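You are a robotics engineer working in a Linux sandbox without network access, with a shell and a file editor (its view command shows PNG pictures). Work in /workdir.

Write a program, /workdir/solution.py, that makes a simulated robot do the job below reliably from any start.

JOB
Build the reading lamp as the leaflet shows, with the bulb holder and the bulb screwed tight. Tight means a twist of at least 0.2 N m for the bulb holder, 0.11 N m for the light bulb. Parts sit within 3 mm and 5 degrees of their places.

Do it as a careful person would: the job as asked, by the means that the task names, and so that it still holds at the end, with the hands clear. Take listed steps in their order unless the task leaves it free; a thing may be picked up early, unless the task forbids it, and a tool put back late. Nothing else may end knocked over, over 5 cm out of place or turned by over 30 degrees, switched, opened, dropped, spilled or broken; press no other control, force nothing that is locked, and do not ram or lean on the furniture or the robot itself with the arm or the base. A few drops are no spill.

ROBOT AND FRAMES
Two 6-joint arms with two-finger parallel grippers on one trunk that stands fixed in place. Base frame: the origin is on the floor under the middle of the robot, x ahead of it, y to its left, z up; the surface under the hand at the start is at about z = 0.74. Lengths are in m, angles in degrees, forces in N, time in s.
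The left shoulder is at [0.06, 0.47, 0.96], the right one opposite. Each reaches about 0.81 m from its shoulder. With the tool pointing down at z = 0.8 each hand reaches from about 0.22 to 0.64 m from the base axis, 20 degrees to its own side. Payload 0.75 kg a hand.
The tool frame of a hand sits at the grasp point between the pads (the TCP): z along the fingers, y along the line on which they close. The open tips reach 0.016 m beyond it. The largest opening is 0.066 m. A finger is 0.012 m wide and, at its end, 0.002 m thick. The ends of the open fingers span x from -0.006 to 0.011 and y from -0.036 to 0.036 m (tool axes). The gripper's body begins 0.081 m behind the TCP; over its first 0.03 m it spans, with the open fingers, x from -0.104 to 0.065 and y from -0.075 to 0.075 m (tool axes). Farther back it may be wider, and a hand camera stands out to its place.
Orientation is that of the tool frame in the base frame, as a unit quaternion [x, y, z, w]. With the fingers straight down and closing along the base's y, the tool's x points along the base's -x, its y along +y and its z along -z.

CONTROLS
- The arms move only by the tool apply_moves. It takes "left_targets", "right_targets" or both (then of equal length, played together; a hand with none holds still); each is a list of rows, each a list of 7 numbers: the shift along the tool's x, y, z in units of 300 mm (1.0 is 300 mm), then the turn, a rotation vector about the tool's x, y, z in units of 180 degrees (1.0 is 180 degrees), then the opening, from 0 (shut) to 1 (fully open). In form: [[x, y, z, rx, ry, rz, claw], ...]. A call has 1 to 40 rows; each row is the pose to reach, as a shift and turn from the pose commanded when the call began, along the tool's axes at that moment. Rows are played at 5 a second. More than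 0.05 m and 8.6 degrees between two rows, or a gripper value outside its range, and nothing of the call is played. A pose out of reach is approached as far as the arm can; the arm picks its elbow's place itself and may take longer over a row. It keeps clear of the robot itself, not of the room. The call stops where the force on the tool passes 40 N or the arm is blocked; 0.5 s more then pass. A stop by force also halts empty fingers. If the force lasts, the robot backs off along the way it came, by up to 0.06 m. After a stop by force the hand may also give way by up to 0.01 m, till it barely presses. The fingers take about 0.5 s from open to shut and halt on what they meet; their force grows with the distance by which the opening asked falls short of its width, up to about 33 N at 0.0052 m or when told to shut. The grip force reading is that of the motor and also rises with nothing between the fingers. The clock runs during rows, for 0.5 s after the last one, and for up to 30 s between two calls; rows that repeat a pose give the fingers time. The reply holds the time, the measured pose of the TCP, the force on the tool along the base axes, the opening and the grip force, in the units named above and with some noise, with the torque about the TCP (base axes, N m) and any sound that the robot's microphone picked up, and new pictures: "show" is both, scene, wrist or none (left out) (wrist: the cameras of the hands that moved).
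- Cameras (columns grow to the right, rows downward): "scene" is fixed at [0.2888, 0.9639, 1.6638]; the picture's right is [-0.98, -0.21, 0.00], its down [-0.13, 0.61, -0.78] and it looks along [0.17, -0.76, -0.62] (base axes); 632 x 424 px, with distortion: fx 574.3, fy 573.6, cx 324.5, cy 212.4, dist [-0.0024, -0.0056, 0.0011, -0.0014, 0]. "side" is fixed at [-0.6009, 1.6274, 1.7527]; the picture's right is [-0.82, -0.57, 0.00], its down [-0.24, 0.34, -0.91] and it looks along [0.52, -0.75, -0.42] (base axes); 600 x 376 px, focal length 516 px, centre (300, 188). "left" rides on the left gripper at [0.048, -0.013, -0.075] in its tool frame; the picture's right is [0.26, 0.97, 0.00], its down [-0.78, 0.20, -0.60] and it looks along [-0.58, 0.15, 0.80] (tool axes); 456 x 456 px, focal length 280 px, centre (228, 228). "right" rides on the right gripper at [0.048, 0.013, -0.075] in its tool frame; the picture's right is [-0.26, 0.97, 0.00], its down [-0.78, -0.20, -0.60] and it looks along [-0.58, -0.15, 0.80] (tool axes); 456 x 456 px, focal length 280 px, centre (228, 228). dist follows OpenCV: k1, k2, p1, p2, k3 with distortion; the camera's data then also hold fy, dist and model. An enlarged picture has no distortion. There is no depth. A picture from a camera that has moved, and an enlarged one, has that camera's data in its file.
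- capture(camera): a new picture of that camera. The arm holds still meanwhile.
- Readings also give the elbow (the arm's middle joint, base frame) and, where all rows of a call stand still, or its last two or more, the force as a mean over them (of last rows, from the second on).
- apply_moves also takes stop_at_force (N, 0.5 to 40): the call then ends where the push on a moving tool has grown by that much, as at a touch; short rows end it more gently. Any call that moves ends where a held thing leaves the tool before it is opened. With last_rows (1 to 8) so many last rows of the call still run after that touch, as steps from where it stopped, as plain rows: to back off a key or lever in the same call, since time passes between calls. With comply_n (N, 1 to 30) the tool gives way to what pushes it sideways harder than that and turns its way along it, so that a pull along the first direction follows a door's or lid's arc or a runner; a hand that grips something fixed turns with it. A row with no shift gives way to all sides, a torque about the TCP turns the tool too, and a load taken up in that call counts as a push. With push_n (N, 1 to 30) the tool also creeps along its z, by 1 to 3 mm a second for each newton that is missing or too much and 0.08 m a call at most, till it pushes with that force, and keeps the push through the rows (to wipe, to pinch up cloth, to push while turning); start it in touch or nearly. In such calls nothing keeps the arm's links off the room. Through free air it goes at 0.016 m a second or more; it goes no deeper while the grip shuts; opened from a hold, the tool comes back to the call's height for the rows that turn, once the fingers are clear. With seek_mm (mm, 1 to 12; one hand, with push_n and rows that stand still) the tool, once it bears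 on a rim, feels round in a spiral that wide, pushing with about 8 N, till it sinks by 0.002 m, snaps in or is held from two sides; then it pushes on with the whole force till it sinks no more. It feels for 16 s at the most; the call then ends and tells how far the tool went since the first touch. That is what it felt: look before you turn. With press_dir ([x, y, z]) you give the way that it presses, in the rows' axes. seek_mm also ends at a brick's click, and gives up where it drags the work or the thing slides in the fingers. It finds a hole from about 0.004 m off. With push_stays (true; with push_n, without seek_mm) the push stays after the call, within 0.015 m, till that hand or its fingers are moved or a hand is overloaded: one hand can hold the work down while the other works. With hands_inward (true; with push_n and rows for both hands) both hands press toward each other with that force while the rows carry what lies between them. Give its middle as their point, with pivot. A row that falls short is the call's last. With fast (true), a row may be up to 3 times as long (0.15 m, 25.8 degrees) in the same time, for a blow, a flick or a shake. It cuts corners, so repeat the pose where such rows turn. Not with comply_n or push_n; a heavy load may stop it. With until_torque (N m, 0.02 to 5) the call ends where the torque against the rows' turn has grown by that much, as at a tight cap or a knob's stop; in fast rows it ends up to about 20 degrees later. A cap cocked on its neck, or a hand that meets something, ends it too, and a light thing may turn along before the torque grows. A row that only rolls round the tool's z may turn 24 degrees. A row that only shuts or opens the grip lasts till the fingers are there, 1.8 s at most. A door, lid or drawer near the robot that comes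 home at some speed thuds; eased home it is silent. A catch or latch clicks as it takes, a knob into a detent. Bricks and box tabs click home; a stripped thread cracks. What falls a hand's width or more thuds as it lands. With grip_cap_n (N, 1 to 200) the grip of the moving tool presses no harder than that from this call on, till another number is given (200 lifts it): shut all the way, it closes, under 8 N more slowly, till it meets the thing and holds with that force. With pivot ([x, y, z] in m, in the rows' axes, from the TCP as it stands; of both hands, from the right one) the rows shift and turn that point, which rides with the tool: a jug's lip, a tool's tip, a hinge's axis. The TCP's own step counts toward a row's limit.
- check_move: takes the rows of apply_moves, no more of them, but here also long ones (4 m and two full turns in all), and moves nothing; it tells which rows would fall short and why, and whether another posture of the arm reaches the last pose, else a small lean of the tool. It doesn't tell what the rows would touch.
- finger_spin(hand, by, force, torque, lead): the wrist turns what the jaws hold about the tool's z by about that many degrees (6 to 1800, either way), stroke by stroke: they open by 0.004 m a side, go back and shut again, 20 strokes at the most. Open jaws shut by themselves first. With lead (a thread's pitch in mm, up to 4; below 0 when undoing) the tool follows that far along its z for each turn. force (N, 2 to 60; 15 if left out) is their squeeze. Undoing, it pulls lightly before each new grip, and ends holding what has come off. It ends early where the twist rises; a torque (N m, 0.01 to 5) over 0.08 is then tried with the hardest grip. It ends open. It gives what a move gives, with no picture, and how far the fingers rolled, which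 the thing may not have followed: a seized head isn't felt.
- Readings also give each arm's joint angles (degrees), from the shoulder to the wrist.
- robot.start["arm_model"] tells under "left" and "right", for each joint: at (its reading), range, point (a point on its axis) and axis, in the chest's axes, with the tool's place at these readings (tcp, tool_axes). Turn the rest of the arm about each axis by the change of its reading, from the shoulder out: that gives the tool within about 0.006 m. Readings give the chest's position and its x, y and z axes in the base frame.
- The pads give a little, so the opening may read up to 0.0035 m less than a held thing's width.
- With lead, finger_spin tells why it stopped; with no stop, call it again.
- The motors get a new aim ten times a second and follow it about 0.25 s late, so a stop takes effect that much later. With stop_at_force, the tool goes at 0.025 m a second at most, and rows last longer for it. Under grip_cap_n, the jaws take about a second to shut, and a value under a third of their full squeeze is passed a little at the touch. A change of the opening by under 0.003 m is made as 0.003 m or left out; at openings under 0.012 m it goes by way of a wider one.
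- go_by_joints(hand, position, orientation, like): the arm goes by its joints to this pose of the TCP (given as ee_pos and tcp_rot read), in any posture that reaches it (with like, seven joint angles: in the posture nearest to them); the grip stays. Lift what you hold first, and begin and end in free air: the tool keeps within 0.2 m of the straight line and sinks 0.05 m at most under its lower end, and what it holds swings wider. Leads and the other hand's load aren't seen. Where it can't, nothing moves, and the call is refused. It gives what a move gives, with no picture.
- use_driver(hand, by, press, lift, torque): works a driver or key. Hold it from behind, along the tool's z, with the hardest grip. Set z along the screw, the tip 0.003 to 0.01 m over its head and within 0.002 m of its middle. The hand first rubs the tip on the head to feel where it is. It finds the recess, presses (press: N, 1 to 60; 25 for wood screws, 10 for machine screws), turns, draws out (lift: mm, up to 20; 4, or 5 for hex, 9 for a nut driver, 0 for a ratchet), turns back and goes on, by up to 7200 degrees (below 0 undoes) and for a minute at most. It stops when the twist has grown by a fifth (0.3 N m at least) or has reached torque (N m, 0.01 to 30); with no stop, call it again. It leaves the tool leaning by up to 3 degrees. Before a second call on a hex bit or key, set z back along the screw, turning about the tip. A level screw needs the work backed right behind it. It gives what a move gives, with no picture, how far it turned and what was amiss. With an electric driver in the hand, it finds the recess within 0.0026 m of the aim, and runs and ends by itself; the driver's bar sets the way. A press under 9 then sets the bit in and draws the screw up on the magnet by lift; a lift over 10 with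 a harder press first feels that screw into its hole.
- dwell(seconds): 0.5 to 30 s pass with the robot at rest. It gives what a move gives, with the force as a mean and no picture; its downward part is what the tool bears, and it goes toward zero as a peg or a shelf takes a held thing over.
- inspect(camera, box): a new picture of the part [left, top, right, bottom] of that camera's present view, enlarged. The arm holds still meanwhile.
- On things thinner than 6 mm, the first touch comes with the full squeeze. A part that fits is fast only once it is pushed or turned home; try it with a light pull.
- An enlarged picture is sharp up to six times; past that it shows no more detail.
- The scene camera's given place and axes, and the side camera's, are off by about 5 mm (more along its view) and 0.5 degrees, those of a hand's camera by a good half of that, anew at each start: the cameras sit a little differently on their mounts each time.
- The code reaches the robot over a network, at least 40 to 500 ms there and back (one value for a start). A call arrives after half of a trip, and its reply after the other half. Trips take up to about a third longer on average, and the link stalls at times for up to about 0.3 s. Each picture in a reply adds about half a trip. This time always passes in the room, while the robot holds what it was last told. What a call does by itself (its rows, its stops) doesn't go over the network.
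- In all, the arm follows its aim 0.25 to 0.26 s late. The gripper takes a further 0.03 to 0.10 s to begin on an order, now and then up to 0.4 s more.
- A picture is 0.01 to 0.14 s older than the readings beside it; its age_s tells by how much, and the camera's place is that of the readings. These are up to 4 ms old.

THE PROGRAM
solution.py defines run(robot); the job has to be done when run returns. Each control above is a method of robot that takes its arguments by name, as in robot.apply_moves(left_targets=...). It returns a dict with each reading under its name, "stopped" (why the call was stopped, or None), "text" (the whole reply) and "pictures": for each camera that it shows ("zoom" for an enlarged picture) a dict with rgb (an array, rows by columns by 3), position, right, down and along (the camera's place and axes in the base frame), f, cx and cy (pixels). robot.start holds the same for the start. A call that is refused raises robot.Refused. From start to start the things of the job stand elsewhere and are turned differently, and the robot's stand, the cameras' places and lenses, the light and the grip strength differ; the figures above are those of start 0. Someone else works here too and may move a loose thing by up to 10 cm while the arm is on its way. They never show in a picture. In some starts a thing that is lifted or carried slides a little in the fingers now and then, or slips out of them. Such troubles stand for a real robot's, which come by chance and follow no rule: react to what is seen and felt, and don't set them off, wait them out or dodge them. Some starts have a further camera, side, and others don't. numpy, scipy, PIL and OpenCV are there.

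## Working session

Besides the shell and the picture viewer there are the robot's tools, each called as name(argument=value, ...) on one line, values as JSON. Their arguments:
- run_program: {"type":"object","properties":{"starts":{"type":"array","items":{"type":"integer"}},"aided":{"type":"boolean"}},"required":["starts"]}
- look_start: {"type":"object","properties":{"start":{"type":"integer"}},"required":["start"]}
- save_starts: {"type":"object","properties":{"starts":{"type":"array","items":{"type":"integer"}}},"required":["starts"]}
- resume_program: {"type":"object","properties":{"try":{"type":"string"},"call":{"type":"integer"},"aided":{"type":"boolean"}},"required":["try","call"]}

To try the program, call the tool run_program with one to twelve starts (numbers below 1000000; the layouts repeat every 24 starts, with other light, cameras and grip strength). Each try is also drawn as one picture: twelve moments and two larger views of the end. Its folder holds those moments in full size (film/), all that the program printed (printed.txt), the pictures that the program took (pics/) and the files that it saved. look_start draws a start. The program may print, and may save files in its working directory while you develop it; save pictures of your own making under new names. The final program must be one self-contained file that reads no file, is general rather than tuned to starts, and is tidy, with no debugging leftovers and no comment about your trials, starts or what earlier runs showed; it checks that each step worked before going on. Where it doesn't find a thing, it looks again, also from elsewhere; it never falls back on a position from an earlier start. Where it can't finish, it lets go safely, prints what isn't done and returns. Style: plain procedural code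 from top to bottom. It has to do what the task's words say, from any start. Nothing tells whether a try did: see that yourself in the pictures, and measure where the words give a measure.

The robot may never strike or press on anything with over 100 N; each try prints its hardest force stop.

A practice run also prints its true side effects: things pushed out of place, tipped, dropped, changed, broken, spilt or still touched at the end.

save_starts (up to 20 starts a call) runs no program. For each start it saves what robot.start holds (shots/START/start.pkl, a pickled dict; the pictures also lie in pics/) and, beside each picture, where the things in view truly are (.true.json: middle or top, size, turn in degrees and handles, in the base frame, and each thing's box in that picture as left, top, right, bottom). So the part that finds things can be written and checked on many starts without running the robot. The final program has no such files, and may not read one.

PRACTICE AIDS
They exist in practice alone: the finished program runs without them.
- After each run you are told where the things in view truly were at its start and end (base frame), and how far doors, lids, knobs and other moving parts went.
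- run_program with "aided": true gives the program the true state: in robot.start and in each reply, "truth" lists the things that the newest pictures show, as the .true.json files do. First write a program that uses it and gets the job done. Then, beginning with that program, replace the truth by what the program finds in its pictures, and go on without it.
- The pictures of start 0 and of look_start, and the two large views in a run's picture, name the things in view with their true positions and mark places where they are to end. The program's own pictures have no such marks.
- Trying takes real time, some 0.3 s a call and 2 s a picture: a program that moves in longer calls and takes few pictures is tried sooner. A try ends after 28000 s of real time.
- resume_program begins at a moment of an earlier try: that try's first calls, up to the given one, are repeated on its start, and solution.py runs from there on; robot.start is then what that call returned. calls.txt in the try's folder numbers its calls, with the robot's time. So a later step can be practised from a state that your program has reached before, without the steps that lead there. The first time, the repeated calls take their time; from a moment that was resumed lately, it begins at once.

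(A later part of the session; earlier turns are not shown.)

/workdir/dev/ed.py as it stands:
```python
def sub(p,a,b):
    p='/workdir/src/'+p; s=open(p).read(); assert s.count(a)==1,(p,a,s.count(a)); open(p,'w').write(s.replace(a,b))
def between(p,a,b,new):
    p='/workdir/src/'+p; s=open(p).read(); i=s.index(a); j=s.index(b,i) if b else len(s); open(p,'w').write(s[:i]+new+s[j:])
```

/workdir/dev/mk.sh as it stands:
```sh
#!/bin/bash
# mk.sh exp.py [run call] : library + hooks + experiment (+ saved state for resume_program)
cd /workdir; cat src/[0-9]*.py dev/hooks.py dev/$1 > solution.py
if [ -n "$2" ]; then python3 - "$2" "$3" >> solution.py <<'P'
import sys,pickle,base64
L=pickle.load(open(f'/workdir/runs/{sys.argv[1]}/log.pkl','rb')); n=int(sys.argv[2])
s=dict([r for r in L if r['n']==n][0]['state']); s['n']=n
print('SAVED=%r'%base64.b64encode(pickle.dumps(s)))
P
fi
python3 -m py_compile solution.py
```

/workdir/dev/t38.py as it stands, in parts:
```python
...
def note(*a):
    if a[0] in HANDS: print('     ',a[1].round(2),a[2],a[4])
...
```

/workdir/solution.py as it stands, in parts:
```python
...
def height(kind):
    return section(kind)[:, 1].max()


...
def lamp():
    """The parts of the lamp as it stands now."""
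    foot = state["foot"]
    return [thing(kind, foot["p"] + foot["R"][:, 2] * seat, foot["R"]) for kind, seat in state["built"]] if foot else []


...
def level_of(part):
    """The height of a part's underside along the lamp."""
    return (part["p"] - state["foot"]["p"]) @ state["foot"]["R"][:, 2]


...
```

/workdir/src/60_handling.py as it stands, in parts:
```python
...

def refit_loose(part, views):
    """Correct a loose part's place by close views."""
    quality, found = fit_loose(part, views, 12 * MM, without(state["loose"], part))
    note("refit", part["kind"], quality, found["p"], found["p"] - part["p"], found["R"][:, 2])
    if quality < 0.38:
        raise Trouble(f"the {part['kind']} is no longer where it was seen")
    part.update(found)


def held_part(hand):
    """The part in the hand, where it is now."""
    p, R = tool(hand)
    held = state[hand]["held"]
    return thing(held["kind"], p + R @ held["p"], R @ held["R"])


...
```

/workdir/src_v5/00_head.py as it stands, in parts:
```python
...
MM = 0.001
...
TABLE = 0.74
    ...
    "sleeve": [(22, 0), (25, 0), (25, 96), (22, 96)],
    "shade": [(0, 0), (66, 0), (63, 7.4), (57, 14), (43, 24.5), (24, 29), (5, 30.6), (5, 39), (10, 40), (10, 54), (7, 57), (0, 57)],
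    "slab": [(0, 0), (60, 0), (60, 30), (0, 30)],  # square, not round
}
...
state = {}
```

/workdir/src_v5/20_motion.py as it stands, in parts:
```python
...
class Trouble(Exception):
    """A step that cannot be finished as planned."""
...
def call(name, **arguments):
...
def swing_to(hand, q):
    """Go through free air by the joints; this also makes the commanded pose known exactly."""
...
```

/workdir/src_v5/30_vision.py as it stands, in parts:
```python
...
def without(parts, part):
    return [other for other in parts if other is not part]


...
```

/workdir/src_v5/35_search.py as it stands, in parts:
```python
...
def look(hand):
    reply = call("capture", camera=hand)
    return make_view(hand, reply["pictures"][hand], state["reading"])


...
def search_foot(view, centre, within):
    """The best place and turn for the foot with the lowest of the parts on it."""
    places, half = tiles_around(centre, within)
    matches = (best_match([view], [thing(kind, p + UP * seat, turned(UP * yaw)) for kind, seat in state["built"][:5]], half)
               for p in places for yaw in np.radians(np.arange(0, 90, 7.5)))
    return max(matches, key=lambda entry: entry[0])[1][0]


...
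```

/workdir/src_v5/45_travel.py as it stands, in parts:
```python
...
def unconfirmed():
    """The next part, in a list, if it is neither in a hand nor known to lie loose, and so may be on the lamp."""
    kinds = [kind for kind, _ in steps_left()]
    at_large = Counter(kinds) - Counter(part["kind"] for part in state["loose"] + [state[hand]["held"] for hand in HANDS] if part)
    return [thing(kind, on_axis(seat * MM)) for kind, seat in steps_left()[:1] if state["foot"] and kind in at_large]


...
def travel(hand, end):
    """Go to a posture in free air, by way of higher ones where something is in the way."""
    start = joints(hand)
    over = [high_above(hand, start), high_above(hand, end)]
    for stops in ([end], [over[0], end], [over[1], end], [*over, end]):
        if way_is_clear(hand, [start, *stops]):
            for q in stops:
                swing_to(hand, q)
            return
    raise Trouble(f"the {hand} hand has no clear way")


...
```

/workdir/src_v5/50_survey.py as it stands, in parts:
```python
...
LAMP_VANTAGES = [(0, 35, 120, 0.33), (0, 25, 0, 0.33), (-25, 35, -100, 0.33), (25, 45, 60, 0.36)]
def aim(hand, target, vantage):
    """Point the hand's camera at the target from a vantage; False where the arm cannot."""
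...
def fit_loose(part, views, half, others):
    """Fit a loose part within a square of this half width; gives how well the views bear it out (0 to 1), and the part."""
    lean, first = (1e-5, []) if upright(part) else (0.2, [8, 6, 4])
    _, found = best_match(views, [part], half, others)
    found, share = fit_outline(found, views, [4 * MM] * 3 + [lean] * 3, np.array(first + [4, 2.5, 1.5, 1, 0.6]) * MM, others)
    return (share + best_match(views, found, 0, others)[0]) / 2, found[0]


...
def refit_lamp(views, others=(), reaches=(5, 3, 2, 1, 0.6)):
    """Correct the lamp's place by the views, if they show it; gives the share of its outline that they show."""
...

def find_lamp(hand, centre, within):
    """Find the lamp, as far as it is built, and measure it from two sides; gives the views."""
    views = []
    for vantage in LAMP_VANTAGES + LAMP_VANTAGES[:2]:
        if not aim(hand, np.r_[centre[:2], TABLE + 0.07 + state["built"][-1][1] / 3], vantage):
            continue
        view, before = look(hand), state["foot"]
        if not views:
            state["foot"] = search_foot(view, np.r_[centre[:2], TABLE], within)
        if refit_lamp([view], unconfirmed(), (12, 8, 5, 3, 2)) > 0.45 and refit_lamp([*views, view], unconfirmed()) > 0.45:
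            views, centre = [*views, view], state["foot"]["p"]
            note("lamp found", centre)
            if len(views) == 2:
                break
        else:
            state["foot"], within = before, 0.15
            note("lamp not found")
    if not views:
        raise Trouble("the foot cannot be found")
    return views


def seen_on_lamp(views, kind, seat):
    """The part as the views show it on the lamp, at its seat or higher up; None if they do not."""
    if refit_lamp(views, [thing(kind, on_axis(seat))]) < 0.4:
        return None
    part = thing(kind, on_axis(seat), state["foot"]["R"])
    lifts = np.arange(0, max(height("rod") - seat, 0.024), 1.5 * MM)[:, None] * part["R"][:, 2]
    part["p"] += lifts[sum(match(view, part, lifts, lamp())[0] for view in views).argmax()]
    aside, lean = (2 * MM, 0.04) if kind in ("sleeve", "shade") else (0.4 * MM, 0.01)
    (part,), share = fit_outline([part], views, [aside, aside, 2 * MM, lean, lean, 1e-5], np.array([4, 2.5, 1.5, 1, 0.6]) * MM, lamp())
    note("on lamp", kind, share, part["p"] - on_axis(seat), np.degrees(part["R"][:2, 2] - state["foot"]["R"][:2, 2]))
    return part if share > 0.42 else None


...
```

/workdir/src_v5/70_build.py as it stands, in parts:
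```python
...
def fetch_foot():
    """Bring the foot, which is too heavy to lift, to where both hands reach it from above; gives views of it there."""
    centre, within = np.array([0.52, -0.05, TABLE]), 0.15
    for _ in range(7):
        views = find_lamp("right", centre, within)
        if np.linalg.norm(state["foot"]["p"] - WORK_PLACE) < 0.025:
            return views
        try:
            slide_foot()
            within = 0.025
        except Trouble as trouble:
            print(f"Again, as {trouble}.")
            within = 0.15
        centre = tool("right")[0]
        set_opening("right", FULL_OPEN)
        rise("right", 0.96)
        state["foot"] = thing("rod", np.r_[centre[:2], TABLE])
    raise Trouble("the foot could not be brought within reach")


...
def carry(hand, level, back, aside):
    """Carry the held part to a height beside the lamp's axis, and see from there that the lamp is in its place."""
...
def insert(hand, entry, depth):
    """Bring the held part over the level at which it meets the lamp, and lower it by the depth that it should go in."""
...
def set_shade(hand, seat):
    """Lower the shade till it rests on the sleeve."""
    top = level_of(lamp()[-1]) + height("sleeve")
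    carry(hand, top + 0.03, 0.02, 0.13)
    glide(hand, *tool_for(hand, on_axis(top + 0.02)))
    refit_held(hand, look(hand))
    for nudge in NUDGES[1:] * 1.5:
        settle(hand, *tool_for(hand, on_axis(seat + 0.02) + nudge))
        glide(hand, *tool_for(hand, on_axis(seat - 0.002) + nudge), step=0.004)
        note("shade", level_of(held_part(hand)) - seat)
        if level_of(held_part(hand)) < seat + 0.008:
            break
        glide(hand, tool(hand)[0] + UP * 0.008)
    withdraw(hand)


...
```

```bash
cd /workdir/dev && cat > /tmp/ed1.py <<'E'
import sys; sys.path.insert(0,'/workdir/dev')
from ed import *
sub('45_travel.py','''                swing_to(hand, q)
            return
''','''                swing_to(hand, q)
            call("dwell", seconds=0.5)  # pictures lag the readings, so let the arm come to rest
            return
''')
between('50_survey.py','def find_lamp','def seen_on_lamp','''def find_lamp(hand, centre, within):
    """Find the lamp, as far as it is built, in two views that agree on its place; gives these views."""
    earlier = None
    for vantage in LAMP_VANTAGES * 2:
        if not aim(hand, np.r_[centre[:2], TABLE + 0.07 + state["built"][-1][1] / 3], vantage):
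            continue
        view, before = look(hand), state["foot"]
        state["foot"] = search_foot(view, np.r_[centre[:2], TABLE], within)
        if refit_lamp([view], unconfirmed(), (12, 8, 5, 3, 2)) < 0.45:
            note("lamp not found")
            state["foot"], within = before, 0.15
            continue
        note("lamp found", state["foot"]["p"])
        if earlier and np.linalg.norm(state["foot"]["p"] - centre) < 0.015 and refit_lamp([earlier, view], unconfirmed()) > 0.45:
            return [earlier, view]
        earlier, centre, within = view, state["foot"]["p"], 0.025
    raise Trouble("the foot cannot be found")


''')
sub('70_build.py','''    centre, within = np.array([0.52, -0.05, TABLE]), 0.15
''','''    centre, within = state["foot"]["p"] if state["foot"] else np.array([0.52, -0.05, TABLE]), 0.15
''')
between('60_handling.py','def refit_loose','def held_part','''def refit_loose(part, views):
    """See in the last of these close views that a loose part is still there, and correct its place by all of them."""
    others = without(state["loose"], part)
    quality, found = fit_loose(part, views[-1:], 12 * MM, others)
    note("refit", part["kind"], quality, found["p"], found["p"] - part["p"], found["R"][:, 2])
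    if quality < 0.38:
        raise Trouble(f"the {part['kind']} is no longer where it was seen")
    if len(views) > 1 and np.linalg.norm((found["p"] - part["p"])[:2]) < 5 * MM:
        found = fit_loose(part, views, 12 * MM, others)[1]
    part.update(found)


''')
sub('00_head.py','''    "shade": [(0, 0), (66, 0), (63, 7.4), (57, 14), (43, 24.5), (24, 29), (5, 30.6), (5, 39), (10, 40), (10, 54), (7, 57), (0, 57)],
''','''    "shade": [(0, 0), (66, 0), (64.5, 2.5), (62.4, 7), (60.4, 10.5), (54.4, 15.8), (49.1, 20.5), (41.9, 24), (33, 27.3), (22, 29.3),
              (5, 31), (5, 39), (10, 40.7), (10, 54), (7, 57), (0, 57)],
''')
E
python3 /tmp/ed1.py; cat t52.py; grep -A30 "===== shade" ../runs/041_start100/notes.txt;  grep -B12 -A30 "===== shade" ../runs/041_start104/notes.txt
```

```text
from vz import *
import re,copy
R=[]
for f in sorted(glob.glob('/workdir/runs/041_start*')+glob.glob('/workdir/runs/032_start*')):
    run=f.split('/')[-1]; notes=open(f+'/notes.txt').read()
    if 'on lamp shade' not in notes: continue
    L={r['n']:r for r in load(run)}; last={}
    for r in L.values():
        if r['pictures']: last.update({t['name']:t for t in r.get('truth',[])})
    F=np.array(last['lamp foot']['centre'][:2]); a=F-[.06,-.47]; a/=np.linalg.norm(a); B=np.array([a,[-a[1],a[0]]])
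    o=B@(np.array(last['lamp shade']['centre'][:2])-F)*1e3
    def axis(n,lv=.25):
        state.update(copy.deepcopy(L[n]['state'])); state['reading']=L[n]; return on_axis(lv)[:2]
    nb=int(re.findall(r'#(\d+) regrip',notes)[-1]); ni=int(re.findall(r'#(\d+) in ',notes)[-1]); ns=int(re.findall(r'#(\d+) ===== shade',notes)[-1]); ne=int(re.findall(r'#(\d+) shade ',notes)[-1])
    b,i,s,e=axis(nb,.2),axis(ni),axis(ns),axis(ne-1)
    h=held_part('right'); hp=(h['p']+h['R'][:,2]*.028)[:2]; g=grip_point(state['right']['held'])*1e3
    R.append(np.r_[o,B@(i-b)*1e3,B@(s-b)*1e3,B@(e-b)*1e3,B@(hp-e)*1e3,g]); print(run[-8:],*[f'{x:5.1f}'+(' |' if k%2 and k<10 else '') for k,x in enumerate(R[-1])])
R=np.array(R); print(R.mean(0).round(2),R.std(0).round(2),sep='\n'); print(np.corrcoef(R.T)[:2].round(2))
  #654 ===== shade
  #659 refit shade 0.6506 [ 0.6555 -0.3638  0.7479] [ 0.0013 -0.0004  0.0019] [-0.  0.  1.]
  #661 refit shade 0.5347 [ 0.6554 -0.3638  0.7478] [-0.      0.     -0.0001] [-0.  0.  1.]
  #667 held shade 0.63 [-0.0006  0.0004  0.0004] tilt [ 0.2143 -0.1484] 0.0191
  #670 held shade 0.5156 [-0.001   0.0009 -0.0002] tilt [0.4991 0.0397] 0.0191
  #670 lamp [0.5774652361869812, 0.0] [-0.0001 -0.0012 -0.0004]
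  #672 held shade 0.5879 [0.0011 0.0006 0.0005] tilt [-0.2134  0.1866] 0.0191
  #676 shade -0.0004
  #680 MISHAP shade empty 0.0661 [ 0.2806 -0.1164  1.0677] t 1143.0
  #683 TRUE {'name': 'lamp shade', 'centre': [0.288, -0.091, 0.991], 'yaw': 57.0, 'tilt': 0, 'foot_top_z': [0.963, 1.02]}
  #683 TRUE {'name': 'lamp foot', 'centre': [0.289, -0.09, 0.823], 'yaw': -87.0, 'tilt': 0, 'foot_top_z': [0.74, 0.907]}
  #685 lamp found [ 0.2948 -0.0906  0.7394]
  #687 lamp found [ 0.2949 -0.0901  0.7388]
  #687 on lamp shade 0.7374 [-0.0014 -0.0024  0.0018] [ 0.0603 -0.2479]
  #688 PRINT The lamp is built.
  #649 held sleeve 0.659 [ 0.0004  0.0004 -0.0002] tilt [-0.0803  0.1356] 0.0484
  #649 lamp 0.726 [ 0.3106 -0.105   0.9726] [-0.4036  0.4057]
  #652 held sleeve 0.6233 [-0.0001  0.0012 -0.    ] tilt [-0.1617  0.6872] 0.0484
  #652 lamp 0.5819 [ 0.3114 -0.1048  0.9036] [-0.4506  0.3783]
  #655 in 0.0095 0.01
  #659 on lamp sleeve 0.6115 [ 0.0007 -0.0005  0.0072] [-0.1286 -0.3193]
  #659 MISHAP sleeve empty 0.0659 [ 0.3146 -0.1032  1.036 ] t 1168.9
  #662 TRUE {'name': 'opal sleeve', 'centre': [0.303, -0.094, 0.943], 'yaw': 45.0, 'tilt': 0, 'foot_top_z': [0.895, 0.991]}
  #662 TRUE {'name': 'lamp foot', 'centre': [0.303, -0.094, 0.823], 'yaw': -52.0, 'tilt': 0, 'foot_top_z': [0.74, 0.907]}
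  #664 lamp found [ 0.3127 -0.1067  0.7378]
  #666 lamp found [ 0.3129 -0.107   0.7387]
  #666 on lamp sleeve 0.6077 [ 0.0016  0.0004 -0.0003] [-0.6611 -0.8246]
  #666 ===== shade
  #670 refit shade 0.5893 [ 0.6409 -0.404   0.7466] [-0.0002 -0.0005  0.0006] [0. 0. 1.]
  #672 refit shade 0.5308 [ 0.6408 -0.4039  0.7465] [-0.0001  0.     -0.0001] [0. 0. 1.]
  #681 held shade 0.5531 [ 0.0008 -0.     -0.004 ] tilt [-0.5458  0.1992] 0.0189
  #684 held shade 0.583 [-0.0017 -0.0004 -0.0014] tilt [0.7237 1.4842] 0.0189
  #684 lamp [0.5047591924667358, 0.0] [-0.002   0.0017 -0.0008]
  #686 held shade 0.5426 [0.0007 0.     0.0005] tilt [0.4142 0.3682] 0.0189
  #693 shade 0.0009
  #697 MISHAP shade empty 0.0659 [ 0.297  -0.1286  1.0634] t 1237.9
  #700 TRUE {'name': 'lamp shade', 'centre': [0.303, -0.095, 0.991], 'yaw': 48.0, 'tilt': 0, 'foot_top_z': [0.963, 1.02]}
  #700 TRUE {'name': 'lamp foot', 'centre': [0.303, -0.094, 0.823], 'yaw': -52.0, 'tilt': 0, 'foot_top_z': [0.74, 0.907]}
  #702 lamp found [ 0.3131 -0.1069  0.7375]
  #704 lamp found [ 0.313  -0.1076  0.7388]
  #704 on lamp shade 0.736 [-0.0007 -0.0016  0.0003] [ 0.1998 -0.3602]
  #705 PRINT The lamp is built.
```

```bash
cd /workdir/dev && timeout 560 python3 t52.py
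```

```text
_start14  -0.9  -0.5 |   0.2   0.6 |   0.1   1.0 |  -1.5  -0.2 |   0.4  -0.1 |   2.8  -0.5  11.7
_start15   0.0   0.0 |   0.7   0.9 |   0.9   1.3 |   0.7   1.3 |  -0.1  -0.6 |   3.4  -0.8  10.6
_start16  -0.9  -0.5 |  -0.2  -0.3 |  -1.2  -0.2 |  -1.3  -0.5 |   0.1  -0.3 |   3.6  -0.6  10.4
_start17   0.3   1.4 |   0.5   1.3 |   0.9   1.8 |   2.3   1.6 |   0.4  -0.0 |   2.2   0.1  11.0
_start18  -1.4   0.3 |  -1.3   0.6 |  -1.5   0.5 |  -2.9  -1.2 |   0.1  -0.1 |   2.6  -0.4  12.5
_start20  -0.5   0.9 |   0.5   0.6 |   1.2   0.7 |   1.4   2.6 |  -0.3  -0.2 |   0.5   0.0  13.0
_start21  -1.7  -1.0 |  -1.4   1.1 |  -1.0   0.7 |  -3.3  -1.5 |  -0.5   0.2 |   4.6  -0.1  11.2
_start22   2.2   0.2 |   1.0   0.5 |   1.1  -0.1 |   1.3   0.6 |  -0.4  -0.1 |   3.6   1.3  10.5
_start23   1.1   1.9 |  -0.6  -0.0 |  -0.5   1.2 |   0.5   2.6 |  -0.9  -0.4 |   1.4  -0.7  10.8
2_start3   0.3   1.4 |   0.0   1.0 |   0.1   1.5 |   0.2   1.6 |   0.0  -0.0 |   2.6   0.3  11.8
2_start8  -0.3  -1.4 |   1.6   0.0 |   1.9  -0.3 |   2.0  -1.4 |  -0.5   0.0 |   4.2  -2.7  10.7
start100  -1.4   0.3 |  -0.6  -0.1 |  -1.3   0.1 |  -1.3   0.2 |  -0.2   0.3 |   3.2   0.6  11.1
start101  -0.6   0.8 |   0.6   0.8 |   0.0   1.4 |  -0.0   1.9 |  -1.2   0.3 |   4.0   1.0   9.8
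start102  -2.2  -0.2 |  -1.2   0.7 |  -1.1   0.4 |  -2.0  -1.3 |  -0.5   0.0 |   2.7   0.0  10.4
start103  -0.2   2.2 |   0.5   0.5 |  -0.2   0.5 |  -0.7   2.5 |   0.3  -0.6 |   1.5   1.1  11.3
start104  -0.8  -0.5 |   0.7   2.0 |   0.9   1.1 |  -0.0   0.9 |   0.1   0.2 |   5.8   1.0  15.3
start106  -1.7  -1.1 |  -0.2   1.3 |   0.6   1.3 |  -0.6   1.3 |  -0.4   0.2 |   1.6  -1.3  11.5
start107  -2.2  -0.2 |  -1.2   0.9 |  -1.3   1.1 |  -4.0  -0.8 |   0.0   0.1 |   3.4  -1.2  11.5
start108   0.0   0.0 |  -1.8  -0.4 |  -1.3  -0.5 |  -5.6  -3.4 |  -0.5   0.5 |   6.1   0.9  12.2
start109  -0.8  -0.5 |   0.1   0.7 |   0.2   1.1 |  -1.2   1.1 |  -0.3  -0.4 |   1.4  -0.1  11.7
start110  -0.9  -0.5 |   0.7  -0.2 |   0.5   0.1 |   0.7  -0.3 |  -0.1  -0.5 |   0.6  -0.7  11.9
start111  -2.2  -0.2 |  -0.5   0.8 |  -0.4   1.2 |  -1.5   0.6 |  -0.6  -0.0 |   3.0   0.5  12.4
[-0.66  0.12 -0.08  0.6  -0.06  0.72 -0.76  0.37 -0.24 -0.06  2.94 -0.1  11.51]
[1.08 0.94 0.9  0.58 0.96 0.63 1.94 1.52 0.39 0.3  1.45 0.93 1.14]
[[ 1.    0.48  0.48 -0.18  0.46 -0.07  0.52  0.35 -0.03 -0.23 -0.02  0.24 -0.2 ]
 [ 0.48  1.    0.04 -0.05 -0.07  0.32  0.23  0.61  0.08 -0.27 -0.36  0.47 -0.1 ]]
```

```bash
cd /workdir/dev && cat > /tmp/ed2.py <<'E'
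import sys; sys.path.insert(0,'/workdir/dev')
from ed import *
sub('70_build.py','''    top = level_of(lamp()[-1]) + height("sleeve")
    carry(hand, top + 0.03, 0.02, 0.13)
''','''    top, foot = level_of(lamp()[-1]) + height("sleeve"), state["foot"]
    carry(hand, top + 0.03, 0.02, 0.13)
    if np.linalg.norm(state["foot"]["p"] - foot["p"]) < 8 * MM:
        state["foot"] = foot  # it has not moved, and the close views of the sleeve placed it more finely
''')
E
python3 /tmp/ed2.py; cd /workdir; dev/mk.sh job.py; tail -5 solution.py
```

```text
            state['reading']=dict(robot.start); _rec('start',robot.start,{}); LOG[0]['start']=dict(robot.start)
            _run(robot)
    except Exception: traceback.print_exc()
    finally:
        dump()
```

run_program(starts=[112,113,114,115,116,117,118,119,120,121,122,123], aided=true)

```text
start 112: the simulator could not run this start; take another

start 113: the simulator could not run this start; take another

start 114: the program ran to its end; ended at 1360 s after 742 calls; force stops 0; side effects: none; picture: runs/043_start114/film.png
truly, at the start (base frame, m): lamp foot middle [0.548, -0.047, 0.823], turned -119.0 degrees; brass collar middle [0.572, 0.21, 0.752], turned -5.0 degrees; cherry ball middle [0.679, 0.291, 0.764], turned -5.0 degrees; brass ring middle [0.472, 0.218, 0.751], turned -5.0 degrees; marble drum middle [0.671, 0.201, 0.758], turned -5.0 degrees; brass ring middle [0.579, 0.299, 0.751], turned -5.0 degrees; cherry cone middle [0.479, 0.307, 0.76], turned -5.0 degrees; brass dish middle [0.462, -0.297, 0.753], turned -4.0 degrees; opal sleeve middle [0.542, -0.302, 0.794], turned -4.0 degrees; lamp shade middle [0.652, -0.359, 0.775], turned -4.0 degrees; bulb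 holder middle [0.531, -0.401, 0.763], turned -4.0 degrees; light bulb middle [0.466, -0.397, 0.779], turned -4.0 degrees; grey bead tray middle [0.575, 0.254, 0.747], turned -95.0 degrees; grey shade tray middle [0.574, -0.354, 0.752], turned -94.0 degrees
truly, at the end (base frame, m): lamp foot middle [0.296, -0.103, 0.823], turned -113.0 degrees; brass collar middle [0.296, -0.102, 0.776], turned -60.0 degrees; cherry ball middle [0.296, -0.103, 0.8], turned -71.0 degrees; brass ring middle [0.296, -0.103, 0.858], turned -60.0 degrees; marble drum middle [0.296, -0.103, 0.84], turned -67.0 degrees; brass ring middle [0.296, -0.103, 0.823], turned -71.0 degrees; cherry cone middle [0.296, -0.103, 0.877], turned -72.0 degrees; brass dish middle [0.296, -0.103, 0.898], turned 12.0 degrees; opal sleeve middle [0.296, -0.103, 0.943], turned 35.0 degrees; lamp shade middle [0.296, -0.103, 0.991], turned 43.0 degrees; bulb holder middle [0.296, -0.103, 0.912], turned 11.0 degrees; light bulb middle [0.296, -0.103, 0.945], turned 29.0 degrees; spindle middle [0.495, 0.54, 0.796], turned 0.0 degrees; grey shade tray middle [0.574, -0.354, 0.752], turned -94.0 degrees
The lamp is built.

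start 115: the simulator could not run this start; take another

start 116: the simulator could not run this start; take another

start 117: the simulator could not run this start; take another

start 118: the program ran to its end; ended at 1436 s after 833 calls; force stops 0; side effects: none; picture: runs/043_start118/film.png
truly, at the start (base frame, m): lamp foot middle [0.546, -0.115, 0.823], turned -64.0 degrees; brass collar middle [0.551, 0.176, 0.752], turned -12.0 degrees; cherry ball middle [0.667, 0.244, 0.764], turned -12.0 degrees; brass ring middle [0.453, 0.196, 0.751], turned -12.0 degrees; marble drum middle [0.649, 0.156, 0.758], turned -12.0 degrees; brass ring middle [0.569, 0.264, 0.751], turned -12.0 degrees; cherry cone middle [0.471, 0.284, 0.76], turned -12.0 degrees; brass dish middle [0.456, -0.328, 0.753], turned 1.0 degrees; opal sleeve middle [0.536, -0.326, 0.794], turned 1.0 degrees; lamp shade middle [0.65, -0.373, 0.775], turned 1.0 degrees; bulb holder middle [0.533, -0.426, 0.763], turned 1.0 degrees; light bulb middle [0.468, -0.428, 0.779], turned 1.0 degrees; grey bead tray middle [0.56, 0.22, 0.747], turned -102.0 degrees; grey shade tray middle [0.572, -0.375, 0.752], turned -89.0 degrees
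truly, at the end (base frame, m): lamp foot middle [0.285, -0.085, 0.823], turned -37.0 degrees; brass collar middle [0.284, -0.085, 0.776], turned -54.0 degrees; cherry ball middle [0.285, -0.085, 0.8], turned -62.0 degrees; brass ring middle [0.284, -0.085, 0.858], turned -55.0 degrees; marble drum middle [0.284, -0.085, 0.84], turned -57.0 degrees; brass ring middle [0.284, -0.085, 0.823], turned -62.0 degrees; cherry cone middle [0.284, -0.085, 0.877], turned -62.0 degrees; brass dish middle [0.284, -0.085, 0.898], turned 33.0 degrees; opal sleeve middle [0.284, -0.085, 0.943], turned 49.0 degrees; lamp shade middle [0.284, -0.085, 0.991], turned 52.0 degrees; bulb holder middle [0.285, -0.085, 0.912], turned 33.0 degrees; light bulb middle [0.285, -0.085, 0.945], turned 58.0 degrees; divider middle [0.385, 0.543, 0.784], turned -90.0 degrees; divider middle [0.385, 0.591, 0.784], turned -90.0 degrees; spindle middle [0.495, 0.54, 0.796], turned 0.0 degrees; divider middle [0.385, 0.639, 0.784], turned -90.0 degrees
Looking again, as the ring is no longer where it was seen.
Looking again, as the sleeve has swung in the fingers.
Looking again, as the right arm fell short.
Looking again, as the right arm fell short.
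The lamp is built.

start 119: the simulator could not run this start; take another

start 120: the simulator could not run this start; take another

start 121: the simulator could not run this start; take another

start 122: the simulator could not run this start; take another

start 123: the simulator could not run this start; take another
```

```bash
cd /workdir; df -h . /tmp | cat; free -m; du -sh runs; ls -d runs/043*; ls runs/043_start112 2>/dev/null; grep -A60 "===== sleeve" runs/043_start118/notes.txt
```

```text
Filesystem      Size  Used Avail Use% Mounted on
/dev/vda        252G  6.0G   76G   8% /
/dev/vda        252G  6.0G   76G   8% /
               total        used        free      shared  buff/cache   available
Mem:            3984         389        3471          13         363        3595
Swap:              0           0           0
4.5G	runs
runs/043_start112
runs/043_start113
runs/043_start114
runs/043_start115
runs/043_start116
runs/043_start117
runs/043_start118
runs/043_start119
runs/043_start120
runs/043_start121
runs/043_start122
runs/043_start123
notes.txt
pics
printed.txt
solution.py
  #685 ===== sleeve
  #691 refit sleeve 0.6158 [ 0.5325 -0.3266  0.7464] [-0.0004  0.0002  0.0004] [-0. -0.  1.]
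  #693 refit sleeve 0.5903 [ 0.5328 -0.3265  0.7464] [ 0.0003  0.0001 -0.    ] [-0. -0.  1.]
  #699 held sleeve 0.4091 [0.016  0.0049 0.0076] tilt [-14.5337  -5.1837] 0.0482
  #703 held sleeve 0.3911 [-0.0007  0.0035  0.0041] tilt [ 0.7766 -0.4824] 0.0482
  #703 lamp [0.5308911204338074, 0.5308911204338074] [-0.0001  0.0003 -0.0015]
  #703 PRINT Looking again, as the sleeve has swung in the fingers.
  #703 MISHAP sleeve held 0.0482 [ 0.3322 -0.1354  1.0525] t 1206.8
  #704 TRUE {'name': 'opal sleeve', 'centre': [0.327, -0.148, 1.001], 'yaw': 47.0, 'tilt': 16, 'foot_top_z': [0.947, 1.056]}
  #704 TRUE {'name': 'lamp foot', 'centre': [0.285, -0.085, 0.823], 'yaw': -37.0, 'tilt': 0, 'foot_top_z': [0.74, 0.907]}
  #709 lamp found [ 0.2804 -0.0886  0.7375]
  #712 lamp found [ 0.2811 -0.0885  0.7377]
  #714 upright -16.7412 -16.7412 [[ 36.  69.  11.   2. 115.  -3.]
 [ 36.  51.  59.   2.  70.  -3.]]
  #718 PRINT Looking again, as the right arm fell short.
  #718 MISHAP sleeve held 0.049 [ 0.5031 -0.1399  0.8284] t 1234.3
  #720 TRUE {'name': 'opal sleeve', 'centre': [0.436, -0.191, 0.977], 'yaw': 25.0, 'tilt': 1, 'foot_top_z': [0.929, 1.026]}
  #720 TRUE {'name': 'lamp foot', 'centre': [0.285, -0.085, 0.823], 'yaw': -37.0, 'tilt': 0, 'foot_top_z': [0.74, 0.907]}
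  #725 lamp found [ 0.2804 -0.0885  0.7378]
  #728 lamp found [ 0.2811 -0.0884  0.738 ]
  #730 upright -16.7412 -16.7412 [[ 36.  69.  11.   2. 115.  -3.]
 [ 36.  51.  59.   2.  70.  -3.]]
  #734 PRINT Looking again, as the right arm fell short.
  #734 MISHAP sleeve held 0.0484 [ 0.5018 -0.1407  0.8224] t 1265.8
  #736 TRUE {'name': 'opal sleeve', 'centre': [0.435, -0.192, 0.98], 'yaw': 25.0, 'tilt': 1, 'foot_top_z': [0.932, 1.028]}
  #736 TRUE {'name': 'lamp foot', 'centre': [0.285, -0.085, 0.823], 'yaw': -37.0, 'tilt': 0, 'foot_top_z': [0.74, 0.907]}
  #748 lamp found [ 0.2807 -0.0884  0.7377]
  #751 lamp found [ 0.2811 -0.0885  0.7378]
  #756 lost 0.5927 [ 0.5285 -0.3328  0.746 ] [0. 0. 1.]
  #762 studied sleeve [(0.64, array([-0., -0.,  1.])), (0.18, array([-0.27, -0.96, -0.12])), (0.17, array([0.27, 0.96, 0.12])), (0.17, array([-0.17,  0.98,  0.07]))] 0.6384
  #765 refit sleeve 0.6107 [ 0.5279 -0.3321  0.7463] [-0.0003  0.0002  0.0007] [-0. -0.  1.]
  #767 refit sleeve 0.5947 [ 0.5279 -0.3321  0.7464] [-0.     -0.      0.0001] [-0. -0.  1.]
  #773 held sleeve 0.6359 [0.0002 0.0002 0.0002] tilt [ 0.0542 -0.1557] 0.0482
  #777 held sleeve 0.6625 [-0.0014  0.0003 -0.0002] tilt [0.8395 1.3191] 0.0482
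  #777 lamp [0.6948955059051514, 0.6928192973136902] [-0.001   0.0014  0.0023]
  #779 held sleeve 0.639 [ 0.0002 -0.0001  0.0001] tilt [ 0.0562 -0.1063] 0.0482
  #779 lamp 0.6773 [ 0.2793 -0.0877  0.9745] [-0.126   0.0052]
  #782 held sleeve 0.6107 [-0.      0.0002 -0.    ] tilt [-0.1092  0.0656] 0.0482
  #782 lamp 0.7 [ 0.2796 -0.0875  0.9071] [-0.0495 -0.2564]
  #784 in 0.0117 0.01
  #788 on lamp sleeve 0.6782 [-0.0005 -0.0008 -0.0016] [-0.0409 -0.1525]
  #788 ===== shade
  #795 refit shade 0.711 [ 0.6471 -0.3736  0.7475] [-0.0006  0.      0.0015] [-0.  0.  1.]
  #797 refit shade 0.6033 [ 0.6473 -0.3736  0.747 ] [ 0.0002 -0.     -0.0005] [-0.  0.  1.]
  #805 held shade 0.7375 [ 0.0005 -0.0002  0.0002] tilt [-0.1055  0.1179] 0.019
  #809 held shade 0.7789 [-0.0016 -0.0001 -0.0002] tilt [1.2159 0.982 ] 0.019
  #809 lamp [0.5727258920669556, 0.0] [-0.0006 -0.003  -0.0002]
  #811 held shade 0.8123 [-0.0001  0.0001  0.    ] tilt [0.073  0.3729] 0.019
  #818 shade -0.0005
  #822 MISHAP shade empty 0.0661 [ 0.2664 -0.1106  1.0653] t 1419.0
  #825 TRUE {'name': 'lamp shade', 'centre': [0.284, -0.085, 0.991], 'yaw': 52.0, 'tilt': 0, 'foot_top_z': [0.963, 1.02]}
  #825 TRUE {'name': 'lamp foot', 'centre': [0.285, -0.085, 0.823], 'yaw': -37.0, 'tilt': 0, 'foot_top_z': [0.74, 0.907]}
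  #828 lamp found [ 0.2807 -0.0862  0.7373]
  #831 lamp found [ 0.2805 -0.0864  0.7396]
  #831 on lamp shade 0.8327 [-0.0014 -0.0013  0.0009] [ 0.0365 -0.3291]
  #833 PRINT The lamp is built.
```

View /workdir/runs/043_start118/film.png

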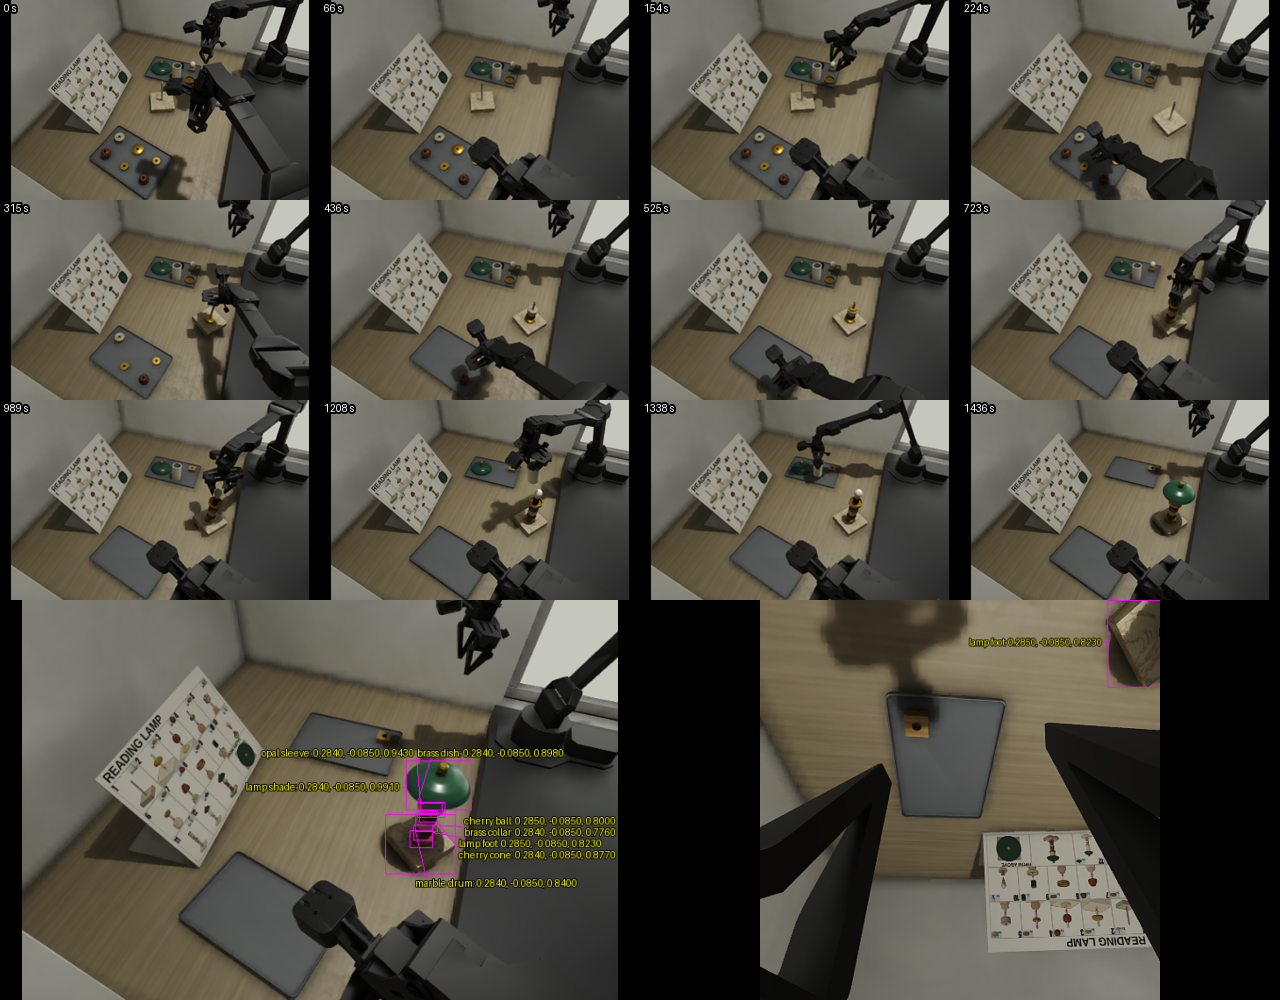

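```bash
cd /workdir; for s in 112 113 115 116 117 119 120 121 122 123; do d=runs/043_start$s; echo "== $s $(ls $d | tr '\n' ' ') pics $(ls $d/pics 2>/dev/null| wc -l) $(stat -c %y $d/notes.txt 2>/dev/null| cut -c12-19) $(stat -c %y $d/printed.txt | cut -c12-19)"; tail -n 2 $d/notes.txt | cut -c1-170; tail -n 3 $d/printed.txt; done; stat -c '%y %n' runs/043_start11[48]/log.pkl
```

```text
== 112 notes.txt pics printed.txt solution.py  pics 310 08:37:32 08:30:52
  #619 stroke [-0.03  0.   -0.01  0.03  0.07  0.01  0.06  0.    0.   -0.01  0.02 -0.04  0.03  0.03 -0.01  0.03] 0.0 [-0.0014  0.     -0.0005]
  #624 regrip 0.6258 [ 0.2854 -0.0883  0.8956] [-0.0024 -0.0001  0.0012] [-0.329  -0.5848]
Looking again, as the holder has swung in the fingers.
Looking again, as the holder has swung in the fingers.
Looking again, as the right hand cannot reach [ 0.392 -0.007  0.87 ].
== 113 notes.txt pics printed.txt solution.py  pics 244 08:37:33 08:22:41
  #595 lamp 0.551 [ 0.2894 -0.0874  0.9283] [-0.056  -0.2889]
  #598 in 0.0037 0.0055
Looking again, as the collar is no longer where it was seen.
Looking again, as the right arm stopped in row 6 (right hand): the held thing left the tool; the commanded pos
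Looking again, as the holder is no longer where it was seen.
== 115 notes.txt pics printed.txt solution.py  pics 216 08:37:32 08:21:47
  #524 regrip 0.6898 [ 0.3061 -0.0899  0.8962] [0.0001 0.0002 0.0003] [-0.4954 -0.2988]
  #543 stroke [ 0.04  0.02  0.02  0.04 -0.02  0.05  0.02  0.    0.02 -0.02 -0.02 -0.06 -0.04 -0.02  0.02 -0.05] 0.0 [-0.0015  0.0003 -0.0007]
Looking again, as the left arm stopped in row 7 (left hand): the held thing left the tool; the commanded pose 
Looking again, as the cone is no longer where it was seen.
== 116 notes.txt pics printed.txt solution.py  pics 206 09:10:53 08:16:16
  #525 on lamp holder 0.5264 [-0.0004 -0.0003  0.002 ] [0.0667 0.2804]
  #525 ===== bulb
Looking again, as the collar is no longer where it was seen.
== 117 notes.txt pics printed.txt solution.py  pics 222 08:37:23 08:19:07
  #584 stroke [-0.03  0.04  0.06  0.04  0.04  0.06 -0.02  0.01  0.02  0.01  0.02 -0.02  0.04  0.01  0.04 -0.03] 0.0 [ 0.0015 -0.0009 -0.0013]
  #589 regrip 0.8466 [ 0.296  -0.0855  0.9237] [-0.      0.0005  0.0012] [-0.0712 -0.6838]
Looking again, as the ring is no longer where it was seen.
== 119 notes.txt pics printed.txt solution.py  pics 212 08:36:55 08:02:08
  #587 stroke [-0.02  0.    0.04 -0.01  0.03 -0.01  0.04  0.01 -0.01 -0.04  0.    0.04  0.04 -0.05 -0.02 -0.04] 0.0 [-0.0023  0.0011 -0.0011]
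  #592 regrip 0.7287 [ 0.3105 -0.0909  0.9226] [-0.0001  0.0006  0.001 ] [ 0.0515 -0.4095]
== 120 notes.txt pics printed.txt solution.py  pics 216 08:36:54 08:18:32
  #527 stroke [ 0.04 -0.02  0.02 -0.01 -0.01  0.02  0.    0.04 -0.01 -0.04  0.02  0.   -0.02  0.02  0.04  0.02  0.06] 0.0 [ 0.0009  0.     -0.0007]
  #532 regrip 0.719 [ 0.2983 -0.1012  0.8938] [ 0.0002 -0.0003  0.0007] [-0.8553  0.0809]
Looking again, as the ring is no longer where it was seen.
Looking again, as the left arm stopped in row 7 (left hand): the held thing left the tool; the commanded pose 
== 121 notes.txt pics printed.txt solution.py  pics 212 09:10:52 08:01:48
  #566 stroke [-0.01  0.   -0.04 -0.01 -0.04  0.    0.   -0.03  0.    0.03  0.    0.   -0.01 -0.03 -0.05 -0.05 -0.02] 0.0 [-0.0016  0.0018 -0.001 ]
  #571 regrip 0.7203 [ 0.2916 -0.0898  0.9239] [-0.0002 -0.0003  0.001 ] [ 0.4998 -0.7114]
== 122 notes.txt pics printed.txt solution.py  pics 196 09:10:54 08:37:22
  #518 lamp found [ 0.2829 -0.0833  0.7372]
  #518 on lamp holder 0.7326 [-0.0002  0.0001  0.0002] [-0.2517 -0.0933]
Looking again, as the right arm stopped in row 2 (right hand): the force on the tool passed its limit at 40 N 
== 123 notes.txt pics printed.txt solution.py  pics 208 08:36:35 08:02:09
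  #558 stroke [ 0.02  0.02  0.03  0.    0.    0.03  0.01 -0.03 -0.04] 0.0 [-0.002   0.0032 -0.0001]
  #563 regrip 0.9223 [ 0.2902 -0.0899  0.9231] [ 0.0004  0.0007 -0.0006] [ 0.2112 -0.0222]
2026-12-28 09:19:32.720347428 +0000 runs/043_start114/log.pkl
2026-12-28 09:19:50.968348095 +0000 runs/043_start118/log.pkl
```

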